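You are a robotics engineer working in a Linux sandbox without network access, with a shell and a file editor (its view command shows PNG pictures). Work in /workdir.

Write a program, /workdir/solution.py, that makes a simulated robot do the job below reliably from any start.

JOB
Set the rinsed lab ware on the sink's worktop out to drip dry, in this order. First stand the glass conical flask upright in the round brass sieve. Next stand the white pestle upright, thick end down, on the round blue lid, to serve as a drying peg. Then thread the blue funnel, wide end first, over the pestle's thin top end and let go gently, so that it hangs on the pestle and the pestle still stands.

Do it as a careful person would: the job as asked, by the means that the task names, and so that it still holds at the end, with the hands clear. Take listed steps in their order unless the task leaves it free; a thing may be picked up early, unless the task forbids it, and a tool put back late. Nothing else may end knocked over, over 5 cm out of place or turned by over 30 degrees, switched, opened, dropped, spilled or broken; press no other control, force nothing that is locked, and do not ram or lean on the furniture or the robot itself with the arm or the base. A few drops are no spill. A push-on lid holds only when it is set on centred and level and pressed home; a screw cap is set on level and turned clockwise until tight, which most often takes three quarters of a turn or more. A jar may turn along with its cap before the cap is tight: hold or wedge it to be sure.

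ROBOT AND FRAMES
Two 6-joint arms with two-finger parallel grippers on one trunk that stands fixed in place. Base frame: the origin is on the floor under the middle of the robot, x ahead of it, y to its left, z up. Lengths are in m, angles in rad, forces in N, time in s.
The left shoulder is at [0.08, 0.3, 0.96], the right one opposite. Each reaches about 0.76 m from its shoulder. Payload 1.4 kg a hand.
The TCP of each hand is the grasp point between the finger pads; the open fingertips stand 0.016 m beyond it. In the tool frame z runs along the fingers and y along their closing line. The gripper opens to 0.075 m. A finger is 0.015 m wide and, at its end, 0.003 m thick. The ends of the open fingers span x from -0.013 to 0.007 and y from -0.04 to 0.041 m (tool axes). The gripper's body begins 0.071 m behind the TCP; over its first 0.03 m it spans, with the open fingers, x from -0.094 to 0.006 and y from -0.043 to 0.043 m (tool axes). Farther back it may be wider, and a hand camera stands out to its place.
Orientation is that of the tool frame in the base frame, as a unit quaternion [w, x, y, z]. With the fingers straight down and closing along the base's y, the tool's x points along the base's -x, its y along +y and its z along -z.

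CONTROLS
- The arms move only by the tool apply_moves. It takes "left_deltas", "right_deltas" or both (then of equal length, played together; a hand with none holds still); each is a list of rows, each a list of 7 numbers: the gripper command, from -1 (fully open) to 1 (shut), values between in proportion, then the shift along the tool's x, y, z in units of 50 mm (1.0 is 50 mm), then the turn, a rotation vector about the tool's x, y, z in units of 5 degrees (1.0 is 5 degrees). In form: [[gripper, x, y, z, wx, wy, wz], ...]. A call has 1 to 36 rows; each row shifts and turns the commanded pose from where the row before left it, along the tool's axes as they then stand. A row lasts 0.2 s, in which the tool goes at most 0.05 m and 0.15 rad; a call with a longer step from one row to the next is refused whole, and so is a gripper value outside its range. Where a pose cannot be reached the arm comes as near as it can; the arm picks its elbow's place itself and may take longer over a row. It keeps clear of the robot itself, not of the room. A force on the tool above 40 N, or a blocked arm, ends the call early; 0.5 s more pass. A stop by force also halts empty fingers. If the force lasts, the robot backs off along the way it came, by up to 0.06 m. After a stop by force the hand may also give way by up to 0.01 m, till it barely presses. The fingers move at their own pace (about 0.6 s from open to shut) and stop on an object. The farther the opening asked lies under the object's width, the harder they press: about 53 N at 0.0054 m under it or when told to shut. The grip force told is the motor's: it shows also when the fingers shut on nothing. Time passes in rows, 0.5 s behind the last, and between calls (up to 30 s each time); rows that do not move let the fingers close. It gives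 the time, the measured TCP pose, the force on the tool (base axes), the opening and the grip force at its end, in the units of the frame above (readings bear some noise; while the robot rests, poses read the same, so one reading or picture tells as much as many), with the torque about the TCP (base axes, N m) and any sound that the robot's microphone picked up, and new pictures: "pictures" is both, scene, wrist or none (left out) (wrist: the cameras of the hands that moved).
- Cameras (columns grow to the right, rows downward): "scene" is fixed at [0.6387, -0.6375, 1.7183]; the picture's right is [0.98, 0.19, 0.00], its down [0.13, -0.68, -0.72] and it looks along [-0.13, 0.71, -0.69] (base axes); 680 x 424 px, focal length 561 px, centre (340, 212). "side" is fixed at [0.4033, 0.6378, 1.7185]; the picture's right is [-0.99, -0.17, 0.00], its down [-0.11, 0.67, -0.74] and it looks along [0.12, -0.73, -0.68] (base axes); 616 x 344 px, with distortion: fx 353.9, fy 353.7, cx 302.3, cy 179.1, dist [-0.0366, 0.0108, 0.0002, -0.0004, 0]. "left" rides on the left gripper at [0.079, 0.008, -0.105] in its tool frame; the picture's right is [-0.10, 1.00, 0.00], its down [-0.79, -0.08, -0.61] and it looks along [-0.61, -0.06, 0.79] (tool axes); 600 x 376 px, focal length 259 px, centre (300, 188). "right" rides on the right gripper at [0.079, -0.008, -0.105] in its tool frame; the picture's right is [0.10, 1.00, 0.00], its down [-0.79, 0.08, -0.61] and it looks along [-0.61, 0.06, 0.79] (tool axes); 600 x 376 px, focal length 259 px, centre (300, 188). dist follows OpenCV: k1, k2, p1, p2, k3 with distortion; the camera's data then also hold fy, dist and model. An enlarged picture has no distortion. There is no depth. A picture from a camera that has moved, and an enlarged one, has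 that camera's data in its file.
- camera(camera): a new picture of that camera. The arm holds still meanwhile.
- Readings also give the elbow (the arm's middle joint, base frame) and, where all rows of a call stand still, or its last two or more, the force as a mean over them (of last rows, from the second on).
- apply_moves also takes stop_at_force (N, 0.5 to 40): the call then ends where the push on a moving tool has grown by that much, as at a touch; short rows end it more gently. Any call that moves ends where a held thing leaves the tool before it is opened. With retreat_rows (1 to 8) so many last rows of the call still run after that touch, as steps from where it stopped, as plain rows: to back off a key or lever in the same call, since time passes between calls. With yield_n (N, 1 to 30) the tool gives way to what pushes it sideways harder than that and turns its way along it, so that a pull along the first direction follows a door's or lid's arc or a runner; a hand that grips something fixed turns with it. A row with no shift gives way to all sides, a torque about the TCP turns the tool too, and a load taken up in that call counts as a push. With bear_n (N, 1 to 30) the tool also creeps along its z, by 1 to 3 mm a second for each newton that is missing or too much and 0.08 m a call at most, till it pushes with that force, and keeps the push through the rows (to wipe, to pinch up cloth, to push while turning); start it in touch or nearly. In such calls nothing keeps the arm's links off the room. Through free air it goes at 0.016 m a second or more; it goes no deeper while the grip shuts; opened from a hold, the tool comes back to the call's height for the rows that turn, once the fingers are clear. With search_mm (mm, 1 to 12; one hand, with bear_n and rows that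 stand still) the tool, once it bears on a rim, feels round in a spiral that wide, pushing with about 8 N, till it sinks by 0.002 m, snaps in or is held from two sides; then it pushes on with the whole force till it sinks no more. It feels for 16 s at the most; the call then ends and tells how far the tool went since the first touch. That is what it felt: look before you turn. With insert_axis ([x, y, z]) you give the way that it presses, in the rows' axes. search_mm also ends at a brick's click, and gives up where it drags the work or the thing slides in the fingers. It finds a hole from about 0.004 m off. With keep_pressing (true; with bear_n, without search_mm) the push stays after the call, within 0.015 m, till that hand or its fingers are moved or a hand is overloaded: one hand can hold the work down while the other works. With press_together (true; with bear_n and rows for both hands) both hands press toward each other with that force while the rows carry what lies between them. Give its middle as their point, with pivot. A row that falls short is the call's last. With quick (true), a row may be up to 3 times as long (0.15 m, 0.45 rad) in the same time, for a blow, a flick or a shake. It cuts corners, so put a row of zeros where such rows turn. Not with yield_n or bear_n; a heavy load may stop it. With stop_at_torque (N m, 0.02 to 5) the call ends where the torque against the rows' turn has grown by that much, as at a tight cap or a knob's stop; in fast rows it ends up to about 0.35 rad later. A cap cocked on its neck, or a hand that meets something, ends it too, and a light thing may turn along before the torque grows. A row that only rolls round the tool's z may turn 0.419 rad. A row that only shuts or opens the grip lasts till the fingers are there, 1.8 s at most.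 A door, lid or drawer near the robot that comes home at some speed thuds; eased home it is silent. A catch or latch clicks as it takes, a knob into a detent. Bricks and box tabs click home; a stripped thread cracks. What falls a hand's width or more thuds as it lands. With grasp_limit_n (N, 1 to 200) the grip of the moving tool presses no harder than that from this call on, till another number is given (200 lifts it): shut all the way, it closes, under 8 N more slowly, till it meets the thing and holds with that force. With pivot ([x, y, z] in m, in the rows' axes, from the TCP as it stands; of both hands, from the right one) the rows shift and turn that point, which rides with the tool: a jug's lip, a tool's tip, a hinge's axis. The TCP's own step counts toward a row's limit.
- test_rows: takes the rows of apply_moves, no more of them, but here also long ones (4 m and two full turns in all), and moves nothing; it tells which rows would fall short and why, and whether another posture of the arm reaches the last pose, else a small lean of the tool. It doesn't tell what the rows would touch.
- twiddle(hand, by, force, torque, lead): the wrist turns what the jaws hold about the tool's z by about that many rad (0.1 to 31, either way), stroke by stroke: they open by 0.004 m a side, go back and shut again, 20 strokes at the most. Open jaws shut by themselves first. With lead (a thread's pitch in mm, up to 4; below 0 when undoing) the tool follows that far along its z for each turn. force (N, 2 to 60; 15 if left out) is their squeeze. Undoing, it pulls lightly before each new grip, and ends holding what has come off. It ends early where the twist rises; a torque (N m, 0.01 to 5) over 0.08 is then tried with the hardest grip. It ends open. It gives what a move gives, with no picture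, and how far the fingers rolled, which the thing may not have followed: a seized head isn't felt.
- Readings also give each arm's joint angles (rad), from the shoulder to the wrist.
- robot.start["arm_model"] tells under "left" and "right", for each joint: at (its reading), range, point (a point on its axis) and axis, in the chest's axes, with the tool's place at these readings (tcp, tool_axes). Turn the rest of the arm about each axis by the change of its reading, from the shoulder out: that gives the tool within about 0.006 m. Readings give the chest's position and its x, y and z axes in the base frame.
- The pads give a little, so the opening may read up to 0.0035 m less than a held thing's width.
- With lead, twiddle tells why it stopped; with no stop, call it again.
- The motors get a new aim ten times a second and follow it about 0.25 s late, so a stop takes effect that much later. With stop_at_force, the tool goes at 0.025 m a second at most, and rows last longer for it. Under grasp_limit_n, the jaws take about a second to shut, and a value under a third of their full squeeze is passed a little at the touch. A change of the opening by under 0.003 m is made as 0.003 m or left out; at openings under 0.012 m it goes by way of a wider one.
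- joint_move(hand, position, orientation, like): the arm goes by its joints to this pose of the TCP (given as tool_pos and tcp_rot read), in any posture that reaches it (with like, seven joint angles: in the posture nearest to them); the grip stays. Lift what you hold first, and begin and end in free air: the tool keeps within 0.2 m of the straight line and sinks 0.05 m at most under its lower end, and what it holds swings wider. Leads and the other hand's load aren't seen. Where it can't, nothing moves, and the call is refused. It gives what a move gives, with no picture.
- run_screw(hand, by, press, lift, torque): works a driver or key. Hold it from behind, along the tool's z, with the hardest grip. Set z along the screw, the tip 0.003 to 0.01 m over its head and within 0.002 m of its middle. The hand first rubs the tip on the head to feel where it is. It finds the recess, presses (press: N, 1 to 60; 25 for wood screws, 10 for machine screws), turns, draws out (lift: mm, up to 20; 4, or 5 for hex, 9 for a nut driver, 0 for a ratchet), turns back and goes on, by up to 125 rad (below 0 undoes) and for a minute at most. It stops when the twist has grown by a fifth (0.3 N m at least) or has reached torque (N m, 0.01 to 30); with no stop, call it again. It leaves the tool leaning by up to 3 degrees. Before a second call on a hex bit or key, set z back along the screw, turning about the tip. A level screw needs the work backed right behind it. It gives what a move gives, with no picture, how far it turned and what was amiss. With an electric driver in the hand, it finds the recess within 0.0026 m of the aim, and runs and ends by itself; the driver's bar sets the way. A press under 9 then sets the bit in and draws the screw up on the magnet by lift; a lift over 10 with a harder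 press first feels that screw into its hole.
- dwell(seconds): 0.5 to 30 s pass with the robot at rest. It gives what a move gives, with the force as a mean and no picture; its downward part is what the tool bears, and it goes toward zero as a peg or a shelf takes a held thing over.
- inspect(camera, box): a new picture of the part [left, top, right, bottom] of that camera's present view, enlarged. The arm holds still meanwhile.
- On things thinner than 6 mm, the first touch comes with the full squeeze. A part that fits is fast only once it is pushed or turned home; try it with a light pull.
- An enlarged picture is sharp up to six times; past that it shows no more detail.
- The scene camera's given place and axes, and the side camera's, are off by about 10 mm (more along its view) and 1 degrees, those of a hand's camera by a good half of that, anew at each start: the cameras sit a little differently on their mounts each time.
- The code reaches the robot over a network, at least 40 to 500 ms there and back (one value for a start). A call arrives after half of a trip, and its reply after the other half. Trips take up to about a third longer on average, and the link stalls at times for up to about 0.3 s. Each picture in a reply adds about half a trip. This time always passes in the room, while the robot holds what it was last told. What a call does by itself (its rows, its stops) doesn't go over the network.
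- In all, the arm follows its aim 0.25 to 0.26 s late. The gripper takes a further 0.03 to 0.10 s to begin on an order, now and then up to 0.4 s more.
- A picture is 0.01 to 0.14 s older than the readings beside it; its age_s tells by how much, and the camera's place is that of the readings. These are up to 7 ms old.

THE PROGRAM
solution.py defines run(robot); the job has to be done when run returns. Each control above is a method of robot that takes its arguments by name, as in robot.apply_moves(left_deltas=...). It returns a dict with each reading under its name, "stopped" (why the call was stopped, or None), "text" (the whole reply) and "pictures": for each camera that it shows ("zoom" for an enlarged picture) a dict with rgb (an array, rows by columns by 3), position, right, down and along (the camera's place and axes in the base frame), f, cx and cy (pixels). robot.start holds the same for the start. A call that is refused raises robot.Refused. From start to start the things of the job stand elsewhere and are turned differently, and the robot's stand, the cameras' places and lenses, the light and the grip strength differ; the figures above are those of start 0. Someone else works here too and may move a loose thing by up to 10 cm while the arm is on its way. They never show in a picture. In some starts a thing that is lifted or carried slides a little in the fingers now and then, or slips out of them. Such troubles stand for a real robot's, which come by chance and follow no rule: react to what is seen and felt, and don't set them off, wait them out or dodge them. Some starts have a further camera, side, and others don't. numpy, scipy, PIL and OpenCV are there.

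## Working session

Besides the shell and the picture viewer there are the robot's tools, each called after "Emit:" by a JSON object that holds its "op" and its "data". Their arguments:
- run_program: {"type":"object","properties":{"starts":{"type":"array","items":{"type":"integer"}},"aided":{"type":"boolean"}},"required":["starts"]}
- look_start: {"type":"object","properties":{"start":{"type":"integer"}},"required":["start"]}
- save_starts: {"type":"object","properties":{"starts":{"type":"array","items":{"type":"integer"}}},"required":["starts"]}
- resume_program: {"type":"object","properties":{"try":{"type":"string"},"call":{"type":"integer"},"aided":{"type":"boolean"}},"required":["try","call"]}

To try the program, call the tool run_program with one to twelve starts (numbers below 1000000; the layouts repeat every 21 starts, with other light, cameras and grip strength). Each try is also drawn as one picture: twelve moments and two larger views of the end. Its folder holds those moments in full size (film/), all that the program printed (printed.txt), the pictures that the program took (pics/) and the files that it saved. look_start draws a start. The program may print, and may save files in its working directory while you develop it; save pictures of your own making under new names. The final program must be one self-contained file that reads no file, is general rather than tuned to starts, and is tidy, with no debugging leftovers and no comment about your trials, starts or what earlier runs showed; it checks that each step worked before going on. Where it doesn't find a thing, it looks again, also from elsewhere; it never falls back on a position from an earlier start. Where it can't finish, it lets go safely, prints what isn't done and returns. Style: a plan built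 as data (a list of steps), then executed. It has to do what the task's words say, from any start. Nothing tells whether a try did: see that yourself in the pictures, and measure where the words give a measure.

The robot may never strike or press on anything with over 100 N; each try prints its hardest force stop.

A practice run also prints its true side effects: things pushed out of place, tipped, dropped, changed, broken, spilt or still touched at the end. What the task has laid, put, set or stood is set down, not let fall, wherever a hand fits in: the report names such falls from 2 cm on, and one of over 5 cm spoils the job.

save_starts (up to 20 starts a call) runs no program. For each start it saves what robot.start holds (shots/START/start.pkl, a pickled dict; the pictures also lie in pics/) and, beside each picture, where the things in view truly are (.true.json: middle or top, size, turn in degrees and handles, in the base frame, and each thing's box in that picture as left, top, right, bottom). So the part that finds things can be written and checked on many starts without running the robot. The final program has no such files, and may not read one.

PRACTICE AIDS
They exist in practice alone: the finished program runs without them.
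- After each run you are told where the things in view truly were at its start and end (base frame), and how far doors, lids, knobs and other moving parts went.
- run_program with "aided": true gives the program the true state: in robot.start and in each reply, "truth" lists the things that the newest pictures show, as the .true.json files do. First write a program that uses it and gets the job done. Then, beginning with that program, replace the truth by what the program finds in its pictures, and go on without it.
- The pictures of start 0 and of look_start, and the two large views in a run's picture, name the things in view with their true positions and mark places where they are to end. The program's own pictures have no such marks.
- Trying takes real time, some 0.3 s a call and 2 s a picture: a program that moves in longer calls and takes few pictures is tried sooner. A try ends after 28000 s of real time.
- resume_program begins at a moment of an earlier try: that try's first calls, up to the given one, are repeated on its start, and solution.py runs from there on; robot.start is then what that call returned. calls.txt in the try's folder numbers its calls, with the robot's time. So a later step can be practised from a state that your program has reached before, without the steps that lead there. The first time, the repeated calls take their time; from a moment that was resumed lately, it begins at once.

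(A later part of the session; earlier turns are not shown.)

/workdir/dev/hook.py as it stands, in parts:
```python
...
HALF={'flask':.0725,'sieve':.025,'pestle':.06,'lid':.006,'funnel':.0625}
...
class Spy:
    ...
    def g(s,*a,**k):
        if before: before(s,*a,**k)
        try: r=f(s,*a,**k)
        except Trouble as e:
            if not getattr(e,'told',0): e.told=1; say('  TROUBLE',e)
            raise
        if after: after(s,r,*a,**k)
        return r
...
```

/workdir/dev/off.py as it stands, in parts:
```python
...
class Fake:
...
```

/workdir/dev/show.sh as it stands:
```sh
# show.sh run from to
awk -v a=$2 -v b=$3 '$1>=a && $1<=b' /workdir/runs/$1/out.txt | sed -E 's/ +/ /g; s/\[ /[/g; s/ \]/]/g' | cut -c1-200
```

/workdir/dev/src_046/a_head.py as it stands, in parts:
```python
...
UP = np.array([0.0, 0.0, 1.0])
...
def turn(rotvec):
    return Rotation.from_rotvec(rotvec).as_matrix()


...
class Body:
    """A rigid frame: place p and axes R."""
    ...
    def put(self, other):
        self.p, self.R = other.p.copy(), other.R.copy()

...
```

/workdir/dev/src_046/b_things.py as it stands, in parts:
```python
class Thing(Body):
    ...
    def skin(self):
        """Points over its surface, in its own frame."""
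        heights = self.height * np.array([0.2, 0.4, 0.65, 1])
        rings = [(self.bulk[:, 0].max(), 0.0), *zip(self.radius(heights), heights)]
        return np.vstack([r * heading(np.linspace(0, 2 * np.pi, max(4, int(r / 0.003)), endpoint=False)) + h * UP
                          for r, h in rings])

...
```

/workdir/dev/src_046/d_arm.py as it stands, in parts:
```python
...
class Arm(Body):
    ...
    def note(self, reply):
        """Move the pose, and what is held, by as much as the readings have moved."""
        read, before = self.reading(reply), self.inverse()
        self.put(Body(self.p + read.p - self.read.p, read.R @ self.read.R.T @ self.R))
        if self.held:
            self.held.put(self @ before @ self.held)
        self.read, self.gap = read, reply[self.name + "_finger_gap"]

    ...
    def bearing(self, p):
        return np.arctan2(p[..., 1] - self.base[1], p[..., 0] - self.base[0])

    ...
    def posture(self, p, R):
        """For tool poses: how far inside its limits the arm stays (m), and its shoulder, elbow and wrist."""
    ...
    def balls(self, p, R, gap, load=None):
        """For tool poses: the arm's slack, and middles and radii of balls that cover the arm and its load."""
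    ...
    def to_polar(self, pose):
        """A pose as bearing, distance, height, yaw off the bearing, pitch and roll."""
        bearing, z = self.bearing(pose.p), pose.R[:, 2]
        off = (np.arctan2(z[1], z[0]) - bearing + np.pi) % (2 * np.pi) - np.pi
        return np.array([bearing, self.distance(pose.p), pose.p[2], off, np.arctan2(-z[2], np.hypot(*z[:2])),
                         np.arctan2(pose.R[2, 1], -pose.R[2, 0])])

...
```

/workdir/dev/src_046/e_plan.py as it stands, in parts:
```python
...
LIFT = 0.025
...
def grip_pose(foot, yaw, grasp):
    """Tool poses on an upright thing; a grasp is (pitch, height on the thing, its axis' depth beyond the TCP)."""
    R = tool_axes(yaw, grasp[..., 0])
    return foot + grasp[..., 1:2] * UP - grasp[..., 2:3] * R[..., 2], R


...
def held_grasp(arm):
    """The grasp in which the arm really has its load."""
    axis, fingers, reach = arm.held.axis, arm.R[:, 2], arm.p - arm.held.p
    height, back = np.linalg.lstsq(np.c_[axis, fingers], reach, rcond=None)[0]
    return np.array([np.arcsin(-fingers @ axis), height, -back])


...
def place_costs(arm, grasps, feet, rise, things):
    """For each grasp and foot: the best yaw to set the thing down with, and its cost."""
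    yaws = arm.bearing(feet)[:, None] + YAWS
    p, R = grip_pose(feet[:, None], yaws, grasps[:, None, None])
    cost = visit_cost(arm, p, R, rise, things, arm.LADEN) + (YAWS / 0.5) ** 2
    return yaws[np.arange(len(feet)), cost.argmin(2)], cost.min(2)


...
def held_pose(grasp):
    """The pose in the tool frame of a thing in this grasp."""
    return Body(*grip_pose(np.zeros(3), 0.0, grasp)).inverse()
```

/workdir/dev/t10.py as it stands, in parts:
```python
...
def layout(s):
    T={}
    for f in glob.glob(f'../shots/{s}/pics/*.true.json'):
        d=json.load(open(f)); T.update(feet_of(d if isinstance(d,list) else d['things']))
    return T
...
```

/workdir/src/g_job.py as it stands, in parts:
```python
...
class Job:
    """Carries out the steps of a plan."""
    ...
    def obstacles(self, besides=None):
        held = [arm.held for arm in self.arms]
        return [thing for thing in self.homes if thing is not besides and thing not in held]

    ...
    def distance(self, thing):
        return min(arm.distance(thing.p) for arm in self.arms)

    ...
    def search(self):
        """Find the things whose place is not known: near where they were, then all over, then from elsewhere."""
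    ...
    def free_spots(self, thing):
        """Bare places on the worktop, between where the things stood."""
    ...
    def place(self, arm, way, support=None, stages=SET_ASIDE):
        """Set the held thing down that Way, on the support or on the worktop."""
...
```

View /workdir/runs/047_start40/film.png

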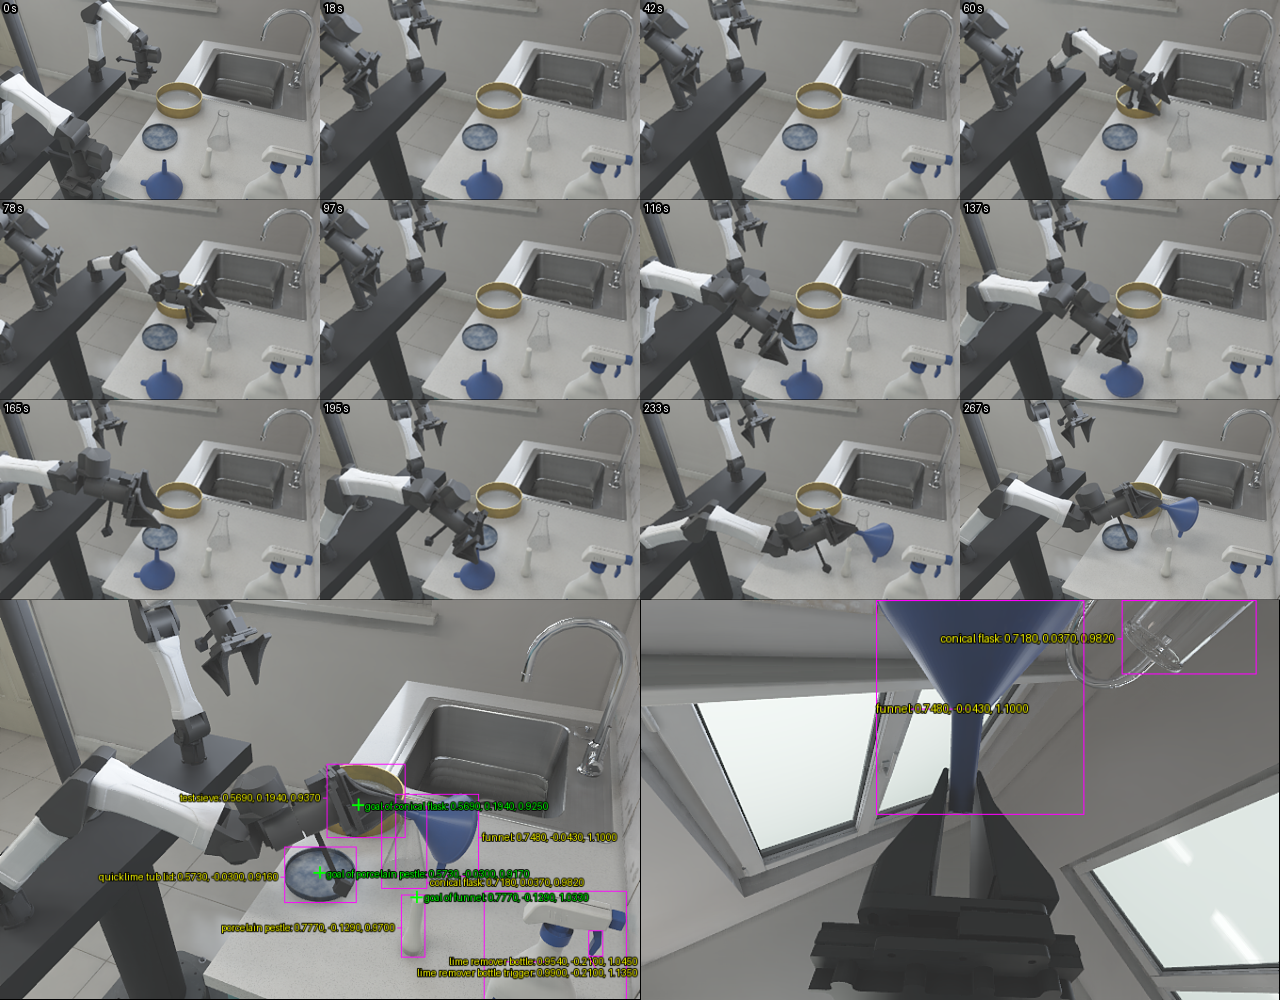

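```bash
cd /workdir; cat src/d_arm.py src/f_sight.py
```

```text
def capped(twist, shift, angle):
    return np.concatenate([part * min(1, most / (np.linalg.norm(part) + 1e-9))
                           for part, most in ((twist[:3], shift), (twist[3:], angle))])


class Arm(Body):
    """One arm. Its frame is the tool's true pose: the readings corrected by what the cameras have shown."""
    WRIST = np.array([-0.043, 0.0, -0.167])
    WRIST_LINK = 0.0737
    FULL_GAP = 0.075
    LADEN = 0.004  # how much more of its length it spares when it carries something
    LINK_BALLS = 12
    COMPASS = heading(np.arange(24) * np.pi / 12)

    def __init__(self, robot, name):
        self.robot, self.name = robot, name
        joints = np.array(robot.start["arm_model"][name]["point"]) + robot.start["chest position"]
        self.base = joints[0] * [1, 1, 0]
        self.shoulder = np.hypot(*(joints[1] - joints[0])[:2]), joints[1][2]
        self.upper, self.fore = np.linalg.norm(joints[3] - joints[1]), np.linalg.norm(joints[4] - joints[3])
        self.read = self.aim = self.sighted = self.reading(robot.start)
        super().__init__(self.read.p, self.read.R)
        self.gap, self.grip, self.held = robot.start[name + "_finger_gap"], -1.0, None
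        self.spare = 0.003  # nearer than this to its full length, the arm is unsteady
        self.ground = self.COMPASS @ self.base + 0.2  # how far its working ground extends each way

    def reading(self, reply):
        w, x, y, z = reply[self.name + "_tcp_rot"]
        return Body(reply[self.name + "_tool_pos"], Rotation.from_quat([x, y, z, w]).as_matrix())

    def note(self, reply):
        """Move the pose, and what is held, by as much as the readings have moved."""
        read, before = self.reading(reply), self.inverse()
        self.put(Body(self.p + read.p - self.read.p, read.R @ self.read.R.T @ self.R))
        if self.held:
            self.held.put(self @ before @ self.held)
        self.read, self.gap = read, reply[self.name + "_finger_gap"]

    def as_read(self, p, R):
        return p - self.p + self.read.p, R @ self.R.T @ self.read.R

    def bearing(self, p):
        return np.arctan2(p[..., 1] - self.base[1], p[..., 0] - self.base[0])

    def distance(self, p):
        return np.hypot(p[..., 1] - self.base[1], p[..., 0] - self.base[0])

    def take_in(self, p):
        """Widen its working ground to a little beyond a place."""
        self.ground = np.maximum(self.ground, self.COMPASS @ (p + 0.06 * heading(self.bearing(p))))

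    def posture(self, p, R):
        """For tool poses: how far inside its limits the arm stays (m), and its shoulder, elbow and wrist."""
        p, R = self.as_read(p, R)
        centre = p + R @ self.WRIST
        out = heading(self.bearing(centre))
        forward, rise = (R[..., 2] * out).sum(-1), R[..., 2, 2]
        slope = np.arctan2(rise, forward)
        wrist = centre - self.WRIST_LINK * (out * np.cos(slope)[..., None] + UP * np.sin(slope)[..., None])
        shoulder = self.base + out * self.shoulder[0] + UP * self.shoulder[1]
        far, high = ((wrist - shoulder) * out).sum(-1), (wrist - shoulder)[..., 2]
        length = np.maximum(np.hypot(far, high), 1e-3)
        lift = np.arctan2(high, far) + np.arccos(
            np.clip((self.upper ** 2 + length ** 2 - self.fore ** 2) / (2 * self.upper * length), -1, 1))
        elbow = shoulder + self.upper * (out * np.cos(lift)[..., None] + UP * np.sin(lift)[..., None])
        bend = np.arctan2((wrist - elbow)[..., 2], ((wrist - elbow) * out).sum(-1)) - slope
        slack = np.minimum.reduce([self.upper + self.fore - self.spare - length, length - 0.12, 0.3 * (1.75 - bend),
                                   0.3 * (bend + 1.25), 0.3 * (np.hypot(forward, rise) - 0.3), 0.3 * (2.9 - lift)])
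        return slack, shoulder, elbow, wrist

    def hand_balls(self, gap):
        """Balls (x, y, z, radius) in the tool frame that cover fingers, gripper, wrist and camera."""
        finger = np.array([(1, 3, 11, 6), (0, 4, -3, 7), (-1, 6, -18, 8), (-3, 9, -34, 10), (-5, 12, -50, 12),
                           (-5, 12, -66, 12), (-18, 5, -12, 8), (-28, 8, -34, 14), (-36, 10, -58, 18),
                           (-68, 10, -60, 18)]) + [0, 500 * gap, 0, 0]
        side = 9 if self.name == "left" else -9
        body = [(x, y, -84, 20) for x in (-14, -44, -74) for y in (-28, 0, 28)]
        body += [(-43, 0, -120, 32), (-43, 0, -160, 33), (-43, 0, -200, 36), (-90, 0, -167, 36)]
        body += [(x, side, -117, 9) for x in (0, 20, 40, 60)] + [(87, side, -116, 17)]
        return np.vstack([finger, finger * [1, -1, 1, 1], body]) / 1000

    def balls(self, p, R, gap, load=None):
        """For tool poses: the arm's slack, and middles and radii of balls that cover the arm and its load."""
        local = self.hand_balls(gap)
        if load is not None:
            local = np.vstack([local, np.c_[load, np.zeros(len(load))]])
        slack, shoulder, elbow, wrist = self.posture(p, R)
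        links = [elbow + abs(t) * ((wrist if t < 0 else shoulder) - elbow) for t in np.linspace(-1, 1, self.LINK_BALLS)]
        middles = np.concatenate([p[..., None, :] + local[:, :3] @ np.swapaxes(R, -1, -2), np.stack(links, -2)], -2)
        return slack, middles, np.r_[local[:, 3], np.full(len(links), 0.042)]

    def send(self, rows, aim):
        try:
            reply = self.robot.apply_moves(**{self.name + "_deltas": rows})
        except self.robot.Refused as refusal:
            raise Trouble(f"a move was refused: {refusal}") from refusal
        self.note(reply)
        self.aim = self.read if reply["stopped"] else aim
        if reply["stopped"]:
            if "force" in reply["stopped"] and self.posture(aim.p, aim.R)[0] < 2 * self.LADEN:
                self.spare += 0.004
            raise Trouble(f"the {self.name} arm stopped: {reply['stopped']}")

    def within_reach(self, pose):
        """The pose, drawn in where it lies beyond the stretched arm."""
        beyond = np.clip((self.LADEN if self.held else 0) - self.posture(pose.p, pose.R)[0], 0, 0.03)
        return pose.shifted(-beyond * heading(self.bearing(pose.p))) if self.distance(pose.p) > 0.4 else pose

    def command(self, poses):
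        """Play true poses, one to a row."""
        for part in np.array_split(poses, -(-len(poses) // 36)):
            rows, aim = [], self.aim
            for pose in map(self.within_reach, part):
                before, aim = aim, Body(*self.as_read(pose.p, pose.R))
                step = before.inverse() @ aim
                rows.append([self.grip, *(step.p / 0.05).tolist(), *(np.degrees(rotvec_of(step.R)) / 5).tolist()])
            self.send(rows, aim)

    @property
    def lead(self):
        """The twist by which the command runs ahead of the soft joints."""
        return self.read.twist_to(self.aim)

    def bearing_lead(self, pose):
        """The lead that bears the arm and its load at a pose, against weight and friction."""
        mass = self.held.mass if self.held else 0
        across = heading(self.bearing(pose.p) + np.pi / 2)
        return np.r_[(0.006 + 0.16 * mass) * self.distance(pose.p) * UP, -0.28 * mass * across]

    def follow(self, poses, speed, lead=None):
        """Go through poses at speed (m/s), starting and ending softly."""
        keys = [self.moved(self.lead)]
        keys += [pose.moved(self.bearing_lead(pose) if lead is None else lead) for pose in poses]
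        twists = [a.twist_to(b) for a, b in zip(keys, keys[1:])]
        marks = np.cumsum([0] + [max(np.linalg.norm(twist[:3]) / (0.2 * speed),
                                     np.linalg.norm(twist[3:]) / min(0.09, 0.8 * speed), 1e-6) for twist in twists])
        pace = np.r_[0.35, np.ones(int(marks[-1]) + 1), 0.35]
        places = np.interp(np.cumsum(pace) / pace.sum() * marks[-1], marks, np.arange(len(keys))) * (1 - 1e-9)
        self.command([keys[int(s)].moved(s % 1 * twists[int(s)]) for s in places])

    def slide(self, goal, within=0.002, tries=5, speed=0.05):
        """Go straight to a near goal, and work off what the soft joints leave of the way."""
        goal = self.within_reach(goal)
        usual = self.bearing_lead(goal) / 2
        rising = goal.p[2] > self.p[2] + 0.008
        self.follow([goal], speed, None if rising else usual + capped(self.lead - usual, 0.02, 0.04))
        for _ in range(tries):
            miss = self.twist_to(goal)
            if np.linalg.norm(miss[:3]) < within and np.linalg.norm(miss[3:]) < max(0.012, 4 * within):
                break
            lead = self.lead - miss + capped(miss, 0.01, 0.03)
            self.follow([goal], speed, usual + capped(lead - usual, 0.025, 0.05))
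        if np.linalg.norm(goal.p - self.p) > 0.02:
            raise Trouble(f"the {self.name} arm did not get where it should")

    @property
    def emptied(self):
        """Whether the fingers, which held something, have closed as far as they were told to."""
        return bool(self.held) and self.gap < max(0.006, (1 - self.grip) / 2 * self.FULL_GAP + 0.0007)

    def set_gap(self, gap):
        self.grip = float(1 - 2 * gap / self.FULL_GAP)
        self.send([[self.grip, 0, 0, 0, 0, 0, 0]], self.aim)

    def to_polar(self, pose):
        """A pose as bearing, distance, height, yaw off the bearing, pitch and roll."""
        bearing, z = self.bearing(pose.p), pose.R[:, 2]
        off = (np.arctan2(z[1], z[0]) - bearing + np.pi) % (2 * np.pi) - np.pi
        return np.array([bearing, self.distance(pose.p), pose.p[2], off, np.arctan2(-z[2], np.hypot(*z[:2])),
                         np.arctan2(pose.R[2, 1], -pose.R[2, 0])])

    def from_polar(self, q):
        bearing, distance, height, off, pitch, roll = np.moveaxis(q, -1, 0)
        return (self.base + distance[..., None] * heading(bearing) + height[..., None] * UP,
                tool_axes(bearing + off, pitch, roll))


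def variances(shift, tilt):
    """A pose's covariance from its spread in mm and in degrees."""
    return np.diag(np.r_[np.ones(3) * shift / 1000, np.ones(3) * np.radians(tilt)] ** 2)


def carried(body, by):
    """How a small twist of the frame by moves a body that rides with it."""
    link = np.eye(6)
    link[:3, 3:] = np.cross(body.p - by.p, np.eye(3))
    return link


class Sight:
    """Where things, arms and cameras are, and how surely: a Kalman filter over their poses, fed by pictures."""
    EASE = ("sieve", "funnel", "lid", "flask", "pestle")

    def __init__(self, robot, arms):
        self.robot, self.arms = robot, arms
        hands = {arm.name: arm for arm in arms}
        cameras = [Camera(name, picture, hands.get(name)) for name, picture in robot.start["pictures"].items()]
        self.cameras = sorted(cameras, key=lambda camera: camera.rig in arms)
        self.things = {name: Thing(name) for name in self.EASE}
        self.known = []
        self.bodies = [camera.rig for camera in self.cameras] + list(self.things.values())
        self.doubt = np.zeros((6 * len(self.bodies),) * 2)
        for camera in self.cameras:
            self.forget(camera.rig, variances(8, 3) if camera.rig in arms else variances(10, 0.8))

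    def pick_out(self, body):
        """The matrix that takes a body's twist out of the twists of all."""
        return np.eye(len(self.doubt))[6 * self.bodies.index(body):][:6]

    def relation(self, body, frame):
        """The matrix that gives a body's twist against a frame."""
        return self.pick_out(body) - carried(body, frame) @ self.pick_out(frame)

    def between(self, body, frame):
        H = self.relation(body, frame)
        return H @ self.doubt @ H.T

    def loosen(self, body, noise, rider=None):
        G = self.pick_out(body) + (carried(rider, body).T @ self.pick_out(rider) if rider else 0)
        self.doubt += G.T @ noise @ G

    def forget(self, body, noise):
        keep = 1 - self.pick_out(body).sum(0)
        self.doubt *= np.outer(keep, keep)
        self.loosen(body, noise)

    def age(self):
        """Allow for the error that the arms' readings have gathered since the last look, and for slips."""
        for arm in self.arms:
            twist, arm.sighted = arm.sighted.twist_to(arm.read), arm.read
            way = np.linalg.norm(twist[:3]) + 0.25 * np.linalg.norm(twist[3:])
            if way > 0.0005:
                self.loosen(arm, variances(min(0.7 + 30 * way, 7), min(0.2 + 5 * way, 1.5)), arm.held)
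            if arm.held:
                slip = min(0.5 + 30 * way, 3)
                self.loosen(arm.held, variances(np.array([slip, slip, max(slip, min(400 * way - 3, 12))]), slip))
        for thing in self.known:
            self.loosen(thing, variances(np.array([0.5, 0.5, 0.1]), 0.02))
        for camera in self.cameras:
            self.loosen(camera.rig, variances(0.2, 0.01))

    def calibrate(self, camera):
        """Find from the fingers' edges how a hand's camera really sits."""
        fingers = Fingers(camera.rig)
        seen, _, evidence = self.view(camera, fingers.outline(None)[0], 0.02, ()).locate(fingers, variances(9, 0.4))
        if evidence > SEEN:
            camera.mount = seen.inverse() @ camera.eye

    def view(self, camera, points, margin, arms):
        """An enlarged picture of the points with a margin round them, or None."""
        box = camera.box((points[:, None] + margin * np.vstack([np.eye(3), -np.eye(3)])).reshape(-1, 3))
        return box and View(camera, self.robot.inspect(camera=camera.name, box=box)["pictures"]["zoom"], arms)

    def update(self, view, thing):
        """Learn from one thing in one picture; gives the evidence that it is there."""
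        rig = view.camera.rig
        H, before = self.relation(thing, rig), self.between(thing, rig)
        seen, after, evidence = view.locate(thing, before, self.besides(thing))
        if evidence > SEEN:
            gain, relative = self.doubt @ H.T @ np.linalg.inv(before), rig.inverse() @ seen
            for _ in range(3):
                for body, twist in zip(self.bodies, (gain @ thing.twist_to(rig @ relative)).reshape(-1, 6)):
                    body.put(body.moved(twist))
            self.doubt -= gain @ (before - after) @ gain.T
        return evidence

    def best_cameras(self, things, count, own=None):
        """The cameras that have the clearest view of the things, the working hand's own last."""
        def share(camera):
            view = View(camera, camera.first, self.arms)
            parts = [view.outline(thing, self.besides(thing), 40) for thing in things]
            return np.mean([free * view.project(points, tangents)[2].mean() if free else 0
                            for points, tangents, free in parts])

        shares = {camera: share(camera) for camera in self.cameras if camera.rig is not own}
        best = [camera for camera in sorted(shares, key=shares.get, reverse=True)[:count] if shares[camera] > 0.1]
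        return sorted(best, key=self.cameras.index) + [camera for camera in self.cameras if camera.rig is own]

    def besides(self, thing):
        return [other for other in self.known if other is not thing]

    def look(self, things, cameras):
        """Learn from pictures of these things; gives for each known thing the evidence that it is there."""
        self.age()
        votes = dict.fromkeys(sorted(self.known, key=lambda thing: self.EASE.index(thing.name)), 0.0)
        for camera in cameras:
            unsure = max(np.sqrt(np.trace(self.between(thing, camera.rig)[:3, :3])) for thing in things)
            view = self.view(camera, np.vstack([thing.place(thing.skin()) for thing in things]),
                             0.012 + 1.5 * unsure, self.arms)
            for thing in votes:
                if view and votes[thing] > -0.2:
                    votes[thing] += self.update(view, thing)
        return votes

    def stand(self, thing, foot, spread_mm):
        """Take a thing to stand upright about there, on the worktop or in the dish that lies there."""
        dishes = [other for other in self.besides(thing) if other.room and other.offset(foot) < other.width]
        thing.put(Body([*foot[:2], dishes[0].at(dishes[0].floor)[2] if dishes else WORKTOP]))
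        loose = 3 if dishes or thing.name == "sieve" else 1
        self.forget(thing, variances(np.array([spread_mm, spread_mm, 0.4 * loose]), 0.2 * loose))

    def confirm(self, thing, foot):
        """Look closely whether a thing stands about there; if it does not, nothing is learnt."""
        self.age()
        doubt, poses = self.doubt.copy(), [Body(body.p, body.R) for body in self.bodies]
        self.known = self.besides(thing) + [thing]
        self.stand(thing, foot, 12)
        if self.look([thing], self.best_cameras([thing], 4))[thing] > 0.25:
            return True
        self.known, self.doubt = self.besides(thing), doubt
        for body, pose in zip(self.bodies, poses):
            body.put(pose)
        return False

    def find(self, things, centre, radius):
        """Search the worktop round centre for standing things, with all cameras."""
        self.age()
        side = span(radius, 0.004)
        feet = grid(side + centre[0], side + centre[1], [WORKTOP])
        inside = (np.linalg.norm(feet - centre, axis=1) < radius) & (feet[:, 0] > 0.3) & (feet[:, 0] < 1.0)
        region = feet[inside][::7]
        views = [self.view(camera, np.vstack([region, region + 0.14 * UP]), 0.04, self.arms) for camera in self.cameras]
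        for thing in things:
            total = np.zeros(len(feet))
            for view in filter(None, views):
                found = np.full(len(feet), -1.0)
                found[inside] = view.sweep(thing, feet[inside])
                unsure = 0.002 + min(np.sqrt(np.trace(self.between(other, view.camera.rig)[:3, :3]))
                                     for other in self.known or [thing])
                slack = -0.04 * (span(2.5 * unsure, 0.004) / unsure) ** 2
                found = grey_dilation(found.reshape(len(side), -1), structure=slack[None])
                total += grey_dilation(found, structure=slack[:, None]).ravel()
            for other in self.known:
                if thing.room or not other.room:
                    total[other.offset(feet) < other.width + thing.width - 0.01] = -np.inf
            for _ in range(3):
                foot = feet[total.argmax()]
                if total.max() < 0.1 or self.confirm(thing, foot):
                    break
                total[np.linalg.norm(feet - foot, axis=1) < 0.035] = -np.inf
```

```bash
cd /workdir/dev; cat t10.py | head -40; cat off.py; cat t32.py; cat ed.py; cat rp.py; sh show.sh 047_start40 156 172
```

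```text
from off import *
rng=np.random.default_rng(0); allr=[]
W=dict(sieve=.1,lid=.0675,funnel=.067,pestle=.018)
def layout(s):
    T={}
    for f in glob.glob(f'../shots/{s}/pics/*.true.json'):
        d=json.load(open(f)); T.update(feet_of(d if isinstance(d,list) else d['things']))
    return T
def moves(T,n,rng):
    P=T['flask']+heading(rng.uniform(0,7,n))*rng.uniform(.05,.1,(n,1))
    ok=np.all([np.linalg.norm((P-T[k])[:,:2],axis=1)>w+.042+.01 for k,w in W.items()],0)
    return P[ok]
def rr(P): return np.minimum(np.hypot(P[...,0]-.06,P[...,1]-.3),np.hypot(P[...,0]-.06,P[...,1]+.3))
if __name__=='__main__':
  for s in range(21):
    T=layout(s); r=rr(moves(T,3000,rng)); allr.append(r[:1000]); f=T['funnel']
    print(s,'%.2f'%(r>.785).mean(),'fu L%.0f R%.0f'%(1e3*np.hypot(f[0]-.06,f[1]-.3),1e3*np.hypot(f[0]-.06,f[1]+.3)),end=' | ')
  r=np.concatenate(allr); print(); print([(x,round((r>x).mean(),3)) for x in(.785,.8,.815,.83,.845,.86)])
import sys,pickle,time,json,glob
src=''.join(open('/workdir/src/'+f).read() for f in ['a_head.py','b_things.py','c_view.py','d_arm.py','e_plan.py']+['f_sight.py','g_job.py'])
exec(compile(src,'src','exec'))
from mont import mont
np.set_printoptions(precision=3,suppress=True,linewidth=200)
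FULL={'flask':'conical flask','sieve':'test sieve','pestle':'porcelain pestle','lid':'quicklime tub lid','funnel':'funnel'}
def feet_of(tr):
    out={}
    if isinstance(tr,dict): tr=list(tr.values())
    for k,n in FULL.items():
        for t in tr:
            if t['name']==n and 'foot_top_z' in t:
                p=np.array(t['centre']); p[2]=t['foot_top_z'][0]
                if k=='funnel': p-=0.01*heading(np.radians(t['yaw']))
                out[k]=p
    return out
class Fake:
    def __init__(s,start): s.start=start
def draw(v,things,col=(255,0,0),im=None):
    if im is None:
        im=v.image.astype(np.uint8).copy()
        m=cv2.resize((np.isfinite(v.clear)).astype(np.uint8),None,fx=4,fy=4,interpolation=cv2.INTER_NEAREST)[:im.shape[0],:im.shape[1]]>0
        im[m,1]=np.minimum(im[m,1].astype(int)+40,255)
    for th in things:
        uv,n,ok=v.project(*th.outline(v.camera.eye.p))
        for u in uv[ok]: cv2.circle(im,tuple(np.round(u*16).astype(int)),12,col,-1,cv2.LINE_AA,4)
    return im

HALF={'flask':.0725,'sieve':.025,'pestle':.06,'lid':.006,'funnel':.0625}
def mids_of(tr):
    out={}
    if isinstance(tr,dict): tr=list(tr.values())
    for k,n in FULL.items():
        for t in tr:
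            if t['name']==n and 'centre' in t:
                p=np.array(t['centre'])
                if k=='funnel': p-=0.01*heading(np.radians(t['yaw']))
                out[k]=p
    return out
def undist(p):
    if 'dist' not in p: return p
    K=np.array([[p['f'],0,p['cx']-.5],[0,p['fy'],p['cy']-.5],[0,0,1]]); N=K.copy(); N[1,1]=p['f']
    return dict(p,rgb=cv2.undistort(p['rgb'],K,np.array(p['dist']),None,N))
from h3 import *
if __name__=='__main__':
    jobs=[(19,np.array([x,y,.91]),'funnel') for x,y in((.641,-.177),(.65,-.17),(.66,-.16),(.67,-.175),(.68,-.15),(.635,-.165))]
    with Pool(2) as pool:
        for r in pool.map(sim,jobs,1): print(*r)
A,B,C,D,E,F,G=['/workdir/src/'+x+'.py' for x in('a_head','b_things','c_view','d_arm','e_plan','f_sight','g_job')]
def sub(f,a,b,n=1):
    s=open(f).read(); assert s.count(a)>=1,(f,a)
    if n==1: assert s.count(a)==1,(f,a,s.count(a))
    open(f,'w').write(s.replace(a,b))
def between(f,a,b,new):
    s=open(f).read(); assert s.count(a)==1,(f,a); i=s.index(a); j=s.index(b,i+1) if b else len(s)
    open(f,'w').write(s[:i]+new+s[j:])
# rp.py RUN first last LIMIT UNDER DOWN : write a solution.py that replays logged calls with another grip
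import sys,pickle,re
run,a,b,limit,under,down=sys.argv[1],int(sys.argv[2]),int(sys.argv[3]),*map(float,sys.argv[4:7])
L=pickle.load(open('/workdir/runs/%s/log.pkl'%run,'rb'))
calls=[(n,k) for n,k,r in L['calls'][a-1:b] if n=='apply_moves']
calls.append(("apply_moves",dict(left_deltas=[[r[0]]+[x*.5 for x in r[1:]] for r in calls[-1][1]["left_deltas"]])))
w=L['calls'][a-1][2]['left_finger_gap']
open('/workdir/solution.py','w').write('''
import numpy as np
from scipy.spatial.transform import Rotation
CALLS=%r
def run(robot):
    limit,under,down,w=%r
    g=1-2*(w-under/1000)/.075 if under else 1.0
    if down:
        q=robot.start['left_tcp_rot']; R=Rotation.from_quat([*q[1:],q[0]]).as_matrix()
        robot.apply_moves(left_deltas=[[-1,*(R.T@[0,0,-down/150]).tolist(),0,0,0]]*3)
    for i,(n,k) in enumerate(CALLS):
        rows=[[g if r[0]>.99 else r[0],*r[1:]] for r in k.get('left_deltas',[])]
        if not rows: continue
        r=robot.apply_moves(left_deltas=rows,**(dict(grasp_limit_n=limit) if limit else {}))
        print(len(rows),r['left_tool_pos'],r['left_finger_gap'],r['left_grasp_force'],(r['stopped'] or '')[:17])
        if r['stopped']: break
    robot.dwell(seconds=2)
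'''%(calls,(limit,under,down,w)))
157 sc:fu17,li12,pe10 le:fu26,pe28 ri:fu17,fl37,pe2 funnel err[0.3 -1.2 1.2] sd[1.2 0.6 0.5] tilt1.9/2 arm[2. -4. 4.][0.5 -1. 0.1]
157 stroke right r795 cost1 [0.5 -17. 10.2 13.1 18.2 57. 747.8] z1059 shift [-59.2 16.8 0.]
158 stroke right r795 cost1 [0.4 -16.6 20. 18.7 17.7 57. 745.4] z1053 shift [-62.2 17.7 0.]
161 sc:si24,fu19,li18,fl44,pe25 ri:fu15,fl12 arm[0. -1. 3.][0.2 -0.7 0.2]
164 le:si34,fu21,li35,fl18,pe15 ri:fu17,fl9 arm[1. -6. 6.][-0.7 -0.1 -0.9]
165 TRUE MOVE pestle [4. 1. 1.] tilt 4 to [781. -128. 971.] hands [624, 189]
166 TRUE MOVE pestle [-6. -1. -1.] tilt 2 to [775. -129. 970.] hands [626, 180]
167 le:si35,fu20,li36,fl10,pe25 ri:fu16 arm[2. -7. 8.][-0.7 -0.6 -1.1]
172 sc:fu18,fl26,pe10 si:si6,fu16,fl28 le:fu21,li5,fl19,pe19 ri:fu15 funnel err[-0.8 -6.5 9.6] sd[0.7 0.7 0.4] tilt65.4/65 at[65.3 -61.4 187.1] arm[-1. -6. 4.][-1. -0.8 -0.8]
172 stroke right r796 cost1 [0.4 -16.6 20. 18.7 17.7 57. 745.4] z1053 shift [-63.6 18. 0.]
```

```bash
cd /workdir/dev; export OMP_NUM_THREADS=1; cat > t33.py <<'E'
from t10 import *
L=pickle.load(open('../runs/047_start40/log.pkl','rb'))
J=Job(Fake(L['start'])); a=J.arms[1]
rows={r[0]:r for r in L['rows']}
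def setup(n):
    r=rows[n]; a.read=Body(r[2],r[3]); a.put(Body(r[4],r[5]))
    return r
r=setup(157)
for k,t in J.things.items():
    t.p=r[8][k][0]-HALF[k]*UP; J.homes[t]=t.p.copy(); J.sight.known.append(t); print(k,t.p,r[8][k][1])
fu=J.things['funnel']; pe=J.things['pestle']
held=held_pose(np.array([np.radians(44.5),.1193,-.0032]))
for n in range(157,173):
    name,k,rep=L['calls'][n-1]
    if n in rows: setup(n)
    if name!='apply_moves' or 'right_deltas' not in k: continue
    a.note(rep); 
    sk=(a@held).place(fu.skin())
    s,m,rad=a.balls(a.p,a.R,.0145)
    d=pe.distance(m)-rad; ds=pe.distance(sk)
    print(n,len(k['right_deltas']),a.to_polar(a)*[57,1e3,1e3,57,57,57],'ball',d.argmin(),'%.0f'%(1e3*d.min()),'load %.0f'%(1e3*ds.min()),fu.skin()[ds.argmin()],'lead',rep['right_force'])
T=layout(19); J.homes[fu]=T['funnel']
J.things['flask'].p=np.array([.7339,.0416,.91])
J.sight.find=lambda *a:None; J.search()
setup(172); a.held=fu; fu.put(a@held)
spots=J.free_spots(fu); g=held_grasp(a); print(g)
y,c=place_costs(a,g[None],spots,LIFT,J.obstacles(fu))
for s,cc in zip(spots,c[0]): print(s,'%.3f %.0f'%(a.distance(s),cc))
for s in ([.6417,-.2017,.91],T['funnel']):
  for pit in(36,39,41,43,44.5):
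    p,R=grip_pose(np.array(s),a.bearing(np.array(s)),np.array([np.radians(pit),.1193,-.0032]))
    print(s,pit,a.posture(p,R)[0],a.posture(p+LIFT*UP,R)[0])
E
python t33.py
```

```text
sieve [0.573 0.191 0.912] [0.569 0.194 0.937]
funnel [ 0.637 -0.197  0.936] [ 0.632 -0.191  0.998]
lid [ 0.577 -0.035  0.909] [ 0.573 -0.03   0.916]
flask [0.788 0.02  0.91 ] [0.784 0.025 0.982]
pestle [ 0.782 -0.133  0.909] [ 0.777 -0.129  0.97 ]
159 18 [  11.125  569.254 1114.093   12.905    7.445  -11.111] ball 0 168 load 50 [0.077 0.    0.   ] lead [-2.8, 0.0, -0.4]
162 8 [  11.783  637.191 1126.236   19.58    -4.385  -15.79 ] ball 0 123 load 54 [-0.072  0.028  0.   ] lead [-6.4, -0.3, -1.0]
165 8 [  12.83   712.879 1149.172   26.319  -17.941  -20.745] ball 37 94 load 39 [-0.072  0.028  0.   ] lead [-8.8, -1.8, -1.2]
168 6 [  16.568  734.62  1152.107   26.096  -17.812  -20.368] ball 37 48 load 76 [-0.076  0.01   0.   ] lead [-10.1, -2.3, -1.5]
[ 0.777  0.119 -0.003]
[ 0.671 -0.226  0.91 ] 0.615 3683
[ 0.65  -0.175  0.91 ] 0.603 2413
[ 0.675 -0.2    0.91 ] 0.623 4590
[ 0.675 -0.175  0.91 ] 0.628 5155
[0.6417, -0.2017, 0.91] 36 0.0389157914781017 0.025668379422843945
[0.6417, -0.2017, 0.91] 39 0.026494182486699824 0.013157790817723614
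[0.6417, -0.2017, 0.91] 41 0.018148969988964314 0.004771163434448611
[0.6417, -0.2017, 0.91] 43 0.00976695788136539 -0.003638748248505075
[0.6417, -0.2017, 0.91] 44.5 0.0034634018805963507 -0.009954752294993985
[ 0.671 -0.226  0.91 ] 36 0.017100755309356286 0.004420965882735439
[ 0.671 -0.226  0.91 ] 39 0.004742827368342639 -0.008037400624751334
[ 0.671 -0.226  0.91 ] 41 -0.003570513397419761 -0.01640003373891674
[ 0.671 -0.226  0.91 ] 43 -0.011928816601326164 -0.024794247246025747
[ 0.671 -0.226  0.91 ] 44.5 -0.018219775428544693 -0.031103725053936437
```

```bash
cd /workdir/dev; export OMP_NUM_THREADS=1; cat > t34.py <<'E'
from t10 import *
L=pickle.load(open('../runs/047_start40/log.pkl','rb'))
J=Job(Fake(L['start'])); a=J.arms[1]
rows={r[0]:r for r in L['rows']}
def setup(n):
    r=rows[n]; a.read=Body(r[2],r[3]); a.put(Body(r[4],r[5]))
    return r
r=setup(157)
for k,t in J.things.items():
    t.p=r[8][k][0]-HALF[k]*UP; J.homes[t]=t.p.copy(); J.sight.known.append(t)
fu=J.things['funnel']; pe=J.things['pestle']
held=held_pose(np.array([np.radians(44.5),.1193,-.0032]))
for n0,n in((158,159),(161,162),(164,165),(167,168)):
    setup(n0 if n0 in rows else 157)
    name,k,rep=L['calls'][n-1]; q=Body(a.p,a.R)
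    for row in k['right_deltas']:
        q=q@Body(np.array(row[1:4])*.05,turn(np.radians(np.array(row[4:])*5)))
        sk=(q@held).place(fu.skin()); s,m,rad=a.balls(q.p,q.R,.0145)
        d=pe.distance(m)-rad; ds=pe.distance(sk)
        print(n,a.to_polar(q)*[57,1e3,1e3,57,57,57],'ball %.0f'%(1e3*d.min()),'load %.0f'%(1e3*ds.min()),fu.skin()[ds.argmin()])
    a.note(rep); print('  end',a.to_polar(a)*[57,1e3,1e3,57,57,57],rep['right_joint angles'])
print(len(fu.skin()))
for n in range(160,170):
    for t in L['calls'][n-1][2].get('truth',[]):
        if t['name'] in('funnel','porcelain pestle'): print(n,t['name'],t['centre'],t.get('tilt'),t.get('yaw'))
E
python t34.py; sed -n 1,128p ../src/b_things.py
```

```text
159 [  10.007  586.231 1057.6      0.182   40.212    0.164] ball 139 load 61 [0.075 0.019 0.   ]
159 [   9.938  583.422 1070.192    0.542   38.948    0.193] ball 145 load 65 [0.075 0.019 0.   ]
159 [   9.221  574.979 1075.985    1.389   38.861    0.161] ball 154 load 76 [0.075 0.019 0.   ]
159 [   8.451  566.071 1081.297    2.277   38.862    0.125] ball 167 load 86 [0.075 0.019 0.   ]
159 [   8.462  563.652 1084.545    3.027   36.954   -0.62 ] ball 170 load 86 [0.075 0.019 0.   ]
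159 [   8.683  562.982 1087.242    3.749   34.53    -1.555] ball 171 load 82 [0.075 0.019 0.   ]
159 [   8.905  562.31  1089.947    4.481   32.098   -2.489] ball 171 load 78 [0.075 0.019 0.   ]
159 [   9.128  561.636 1092.661    5.221   29.658   -3.422] ball 172 load 75 [0.075 0.019 0.   ]
159 [   9.351  560.96  1095.385    5.971   27.209   -4.354] ball 173 load 72 [0.075 0.019 0.   ]
159 [   9.576  560.282 1098.119    6.728   24.752   -5.287] ball 173 load 68 [0.075 0.019 0.   ]
159 [   9.801  559.601 1100.863    7.495   22.287   -6.221] ball 174 load 66 [0.077 0.    0.   ]
159 [  10.027  558.917 1103.619    8.269   19.811   -7.156] ball 174 load 62 [0.075 0.019 0.   ]
159 [  10.255  558.231 1106.386    9.05    17.325   -8.092] ball 175 load 60 [0.077 0.    0.   ]
159 [  10.483  557.541 1109.165    9.839   14.828   -9.028] ball 176 load 58 [0.077 0.    0.   ]
159 [  10.713  556.848 1111.956   10.635   12.32    -9.968] ball 178 load 58 [0.077 0.    0.   ]
159 [  10.943  556.152 1114.76    11.439    9.802  -10.91 ] ball 179 load 61 [0.077 0.    0.   ]
159 [  11.092  565.094 1117.784   12.551    7.454  -11.804] ball 174 load 56 [0.077 0.    0.   ]
159 [  11.132  569.465 1118.87    12.984    6.658  -12.117] ball 171 load 57 [0.077 0.    0.   ]
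  end [  11.125  569.254 1114.093   12.905    7.445  -11.111] [0.138, 0.265, 0.0, 1.648, -0.187, 1.285, -0.241]
162 [  11.409  572.116 1114.197   13.144    7.063  -11.235] ball 165 load 51 [0.077 0.    0.   ]
162 [  11.256  582.206 1116.942   14.136    5.069  -11.977] ball 159 load 50 [0.077 0.    0.   ]
162 [  11.335  592.464 1119.283   15.114    3.171  -12.666] ball 153 load 54 [0.075 0.019 0.   ]
162 [  11.428  602.732 1121.597   16.095    1.282  -13.354] ball 146 load 57 [0.075 0.019 0.   ]
162 [  11.521  612.998 1123.912   17.08    -0.606  -14.045] ball 140 load 64 [0.067 0.037 0.   ]
162 [  11.614  623.263 1126.226   18.069   -2.492  -14.739] ball 134 load 64 [0.01  0.042 0.025]
162 [  11.708  633.526 1128.541   19.051   -4.381  -15.42 ] ball 127 load 57 [-0.062  0.045  0.   ]
162 [  11.74   637.118 1129.351   19.402   -5.039  -15.667] ball 126 load 53 [-0.072  0.028  0.   ]
  end [  11.783  637.191 1126.236   19.58    -4.385  -15.79 ] [0.113, 0.527, 0.0, 1.435, -0.461, 1.136, -0.251]
165 [  11.508  641.094 1129.033   20.766   -4.501  -16.834] ball 122 load 49 [-0.062  0.045  0.   ]
165 [  11.943  652.2   1129.247   21.089   -7.134  -16.722] ball 118 load 33 [-0.072  0.028  0.   ]
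165 [  12.071  664.141 1131.691   22.272   -9.305  -17.47 ] ball 112 load 16 [-0.072  0.028  0.   ]
165 [  12.2    676.08  1134.134   23.449  -11.477  -18.213] ball 107 load 0 [-0.072  0.028  0.   ]
165 [  12.327  688.016 1136.575   24.627  -13.648  -18.957] ball 106 load 2 [-0.072  0.028  0.   ]
165 [  12.455  699.949 1139.016   25.805  -15.819  -19.703] ball 107 load 20 [-0.072  0.028  0.   ]
165 [  13.001  708.481 1140.244   26.249  -16.748  -20.021] ball 96 load 32 [-0.072  0.028  0.   ]
165 [  13.303  710.568 1140.353   26.206  -16.747  -20.013] ball 90 load 34 [-0.072  0.028  0.   ]
  end [  12.83   712.879 1149.172   26.319  -17.941  -20.745] [0.126, 0.944, 0.0, 0.908, -0.649, 1.052, -0.157]
168 [  12.958  714.437 1150.434   26.474  -18.16   -20.885] ball 90 load 41 [-0.072  0.028  0.   ]
168 [  13.761  719.341 1149.655   26.19   -17.924  -20.748] ball 80 load 49 [-0.072  0.028  0.   ]
168 [  14.552  724.794 1150.095   26.085  -17.909  -20.747] ball 70 load 55 [-0.076  0.01   0.   ]
168 [  15.338  730.216 1150.528   25.98   -17.894  -20.746] ball 60 load 65 [-0.076  0.01   0.   ]
168 [  16.119  735.608 1150.953   25.876  -17.879  -20.745] ball 50 load 74 [-0.076  0.01   0.   ]
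168 [  16.39   735.708 1151.079   25.841  -17.874  -20.745] ball 48 load 76 [-0.076  0.01   0.   ]
  end [  16.568  734.62  1152.107   26.096  -17.812  -20.368] [0.201, 1.108, 0.0, 0.581, -0.473, 1.066, -0.157]
55
160 porcelain pestle [0.777, -0.129, 0.97] 0 -123.0
160 funnel [0.637, -0.184, 1.065] 38 -130.0
161 porcelain pestle [0.777, -0.129, 0.97] 0 -123.0
161 funnel [0.637, -0.184, 1.065] 38 -130.0
162 porcelain pestle [0.777, -0.129, 0.97] 0 -123.0
162 funnel [0.713, -0.162, 1.084] 51 -116.0
163 porcelain pestle [0.777, -0.129, 0.97] 0 -123.0
163 funnel [0.713, -0.162, 1.084] 51 -116.0
164 porcelain pestle [0.777, -0.129, 0.97] 0 -123.0
164 funnel [0.713, -0.162, 1.084] 51 -116.0
165 porcelain pestle [0.781, -0.128, 0.971] 4 -122.0
165 funnel [0.792, -0.123, 1.114] 66 -98.0
166 porcelain pestle [0.775, -0.129, 0.97] 2 -122.0
166 funnel [0.792, -0.123, 1.114] 66 -98.0
167 porcelain pestle [0.777, -0.129, 0.97] 0 -122.0
167 funnel [0.792, -0.123, 1.114] 66 -98.0
168 porcelain pestle [0.777, -0.129, 0.97] 0 -122.0
168 funnel [0.799, -0.067, 1.113] 65 -95.0
169 porcelain pestle [0.777, -0.129, 0.97] 0 -122.0
169 funnel [0.799, -0.067, 1.113] 65 -95.0


class Thing(Body):
    """A solid of revolution; p is the middle of its foot, the z of R its axis."""
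    CELL, REACH, BELOW = 0.002, 0.24, 0.12

    def __init__(self, name, p=(0, 0, WORKTOP), R=None):
        super().__init__(p, R)
        shape = SHAPES[name]
        self.name = name
        self.profile = np.array(shape["profile"]) / 1000
        self.bulk = np.array(shape.get("bulk", shape["profile"])) / 1000
        self.rings, self.faintest = shape.get("rings", ()), shape.get("faintest", 0.62)
        self.grips = np.array(shape.get("grip", ())) / 1000
        self.floor, self.room, self.band, self.shallow, self.squeeze, self.mass = (
            shape.get(key, 0) / 1000 for key in ("floor", "room", "band", "shallow", "squeeze", "mass"))
        self.width, self.height = self.profile.max(0)
        free = np.ones((int(0.4 / self.CELL), int(self.REACH / self.CELL)), np.uint8)
        cv2.fillPoly(free, [np.round((self.bulk + [0, self.BELOW]) / self.CELL).astype(np.int32)], 0)
        self.field = cv2.distanceTransform(free, cv2.DIST_L2, 5) * self.CELL

    @property
    def axis(self):
        return self.R[:, 2]

    @property
    def middle(self):
        return self.at(self.height / 2)

    @property
    def tilt(self):
        return np.degrees(np.arccos(np.clip(self.axis[2], -1, 1)))

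    def at(self, h):
        return self.p + h * self.axis

    def offset(self, points):
        """How far points lie to the side of its foot."""
        return np.linalg.norm((points - self.p)[..., :2], axis=-1)

    def radius(self, h):
        return np.interp(h, self.profile[1:-1, 1], self.profile[1:-1, 0])

    def distance(self, points):
        q = (points - self.p) @ self.R
        rows, cols = self.field.shape
        row = np.clip((q[..., 2] + self.BELOW) / self.CELL + 0.5, 0, rows - 1).astype(int)
        col = np.minimum(np.hypot(q[..., 0], q[..., 1]) / self.CELL + 0.5, cols - 1).astype(int)
        return self.field[row, col]

    def skin(self):
        """Points over its surface, in its own frame."""
        heights = self.height * np.array([0.2, 0.4, 0.65, 1])
        rings = [(self.bulk[:, 0].max(), 0.0), *zip(self.radius(heights), heights)]
        return np.vstack([r * heading(np.linspace(0, 2 * np.pi, max(4, int(r / 0.003)), endpoint=False)) + h * UP
                          for r, h in rings])

    def outline(self, eye, count=120):
        """About so many points and tangents of the edges that it shows to a camera at eye."""
        step = (2 * self.height + 8 * self.width) / count
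        e = self.R.T @ (eye - self.p)
        facing = np.arctan2(e[1], e[0])
        corner, side = self.profile, np.diff(self.profile, axis=0)
        normal = unit(side[:, ::-1] * [1, -1])
        cosine = (normal * (corner[:-1] - [0, e[2]])).sum(1) / np.maximum(normal[:, 0] * np.hypot(*e[:2]), 1e-9)
        limb = np.arccos(np.clip(cosine, -1, 1))
        points, tangents = [], []
        for k, sign in itertools.product(range(1, len(side)), (-1, 1)):
            if side[k - 1, 0] * side[k, 1] > side[k - 1, 1] * side[k, 0]:
                low, high = (0, np.pi) if k in self.rings else sorted(limb[k - 1:k + 1])
                angle = facing + sign * (low + (high - low) * spread((high - low) * corner[k, 0], step))
                points.append(corner[k, 0] * heading(angle) + corner[k, 1] * UP)
                tangents.append(heading(angle + np.pi / 2))
            if abs(cosine[k]) < 1:
                plane = np.array([heading(facing + sign * limb[k]), UP])
                along = spread(np.hypot(*side[k]), step)[:, None]
                points.append((corner[k] + along * side[k]) @ plane)
                tangents.append(np.ones_like(along) * unit(side[k]) @ plane)
        points, tangents = np.vstack(points) @ self.R.T + self.p, np.vstack(tangents) @ self.R.T
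        if self.rings:
            return points, tangents
        shown = ~self.pierced(eye, points, -0.0007)[0].any(1)
        return points[shown], tangents[shown]

    def pierced(self, eye, points, margin):
        """For samples along the rays from eye: whether they are inside, their radii, and how far towards the point."""
        e, rays = self.R.T @ (eye - self.p), (points - eye) @ self.R
        length = np.linalg.norm(rays, axis=1, keepdims=True)
        size = np.hypot(self.height / 2, self.width)
        t = (rays / length @ (self.height / 2 * UP - e))[:, None] + np.linspace(-size, size, 40)
        q = e + t[..., None] * (rays / length)[:, None]
        r, h = np.hypot(q[..., 0], q[..., 1]), q[..., 2]
        return (np.abs(h - self.height / 2) < self.height / 2 + margin) & (r < self.radius(h) + margin), r, t / length

    def hides(self, eye, points):
        """Which of the points it hides from a camera at eye; a dish does so with its wall alone."""
        inside, r, way = self.pierced(eye, points, 0.002)
        return (inside & (way > 0) & (way < 1) & (r > (self.width - 0.006 if self.room else -1))).any(1)


def spread(length, step):
    """Fractions that lie about step apart along a length."""
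    n = int(round(length / step))
    return (np.arange(n) + 0.5) / max(n, 1)


class Fingers(Body):
    """The two fingers' edges as their own hand's camera sees them; the frame is the tool's."""
    EDGE = np.array([(-39.5, 1.6, -22), (-5.8, 0, 16), (6.8, 0, 16), (6.8, 3, 16), (6.8, 7.7, -10.2),
                     (6.8, 21, -42)]) / 1000

    def __init__(self, arm):
        super().__init__(arm.p, arm.R)
        self.gap, self.faintest, self.band = arm.gap, 0.5, 0

    @property
    def middle(self):
        return self.p

    def outline(self, eye, count=120):
        points, tangents = [], []
        for sign in (-1, 1):
            edge = (self.EDGE + [0, self.gap / 2, 0]) * [1, sign, 1]
            for a, b in zip(edge, edge[1:]):
                along = spread(np.linalg.norm(b - a), 0.26 / count)[:, None]
                points.append(a + along * (b - a))
                tangents.append(np.ones_like(along) * unit(b - a))
        return np.vstack(points) @ self.R.T + self.p, np.vstack(tangents) @ self.R.T
```

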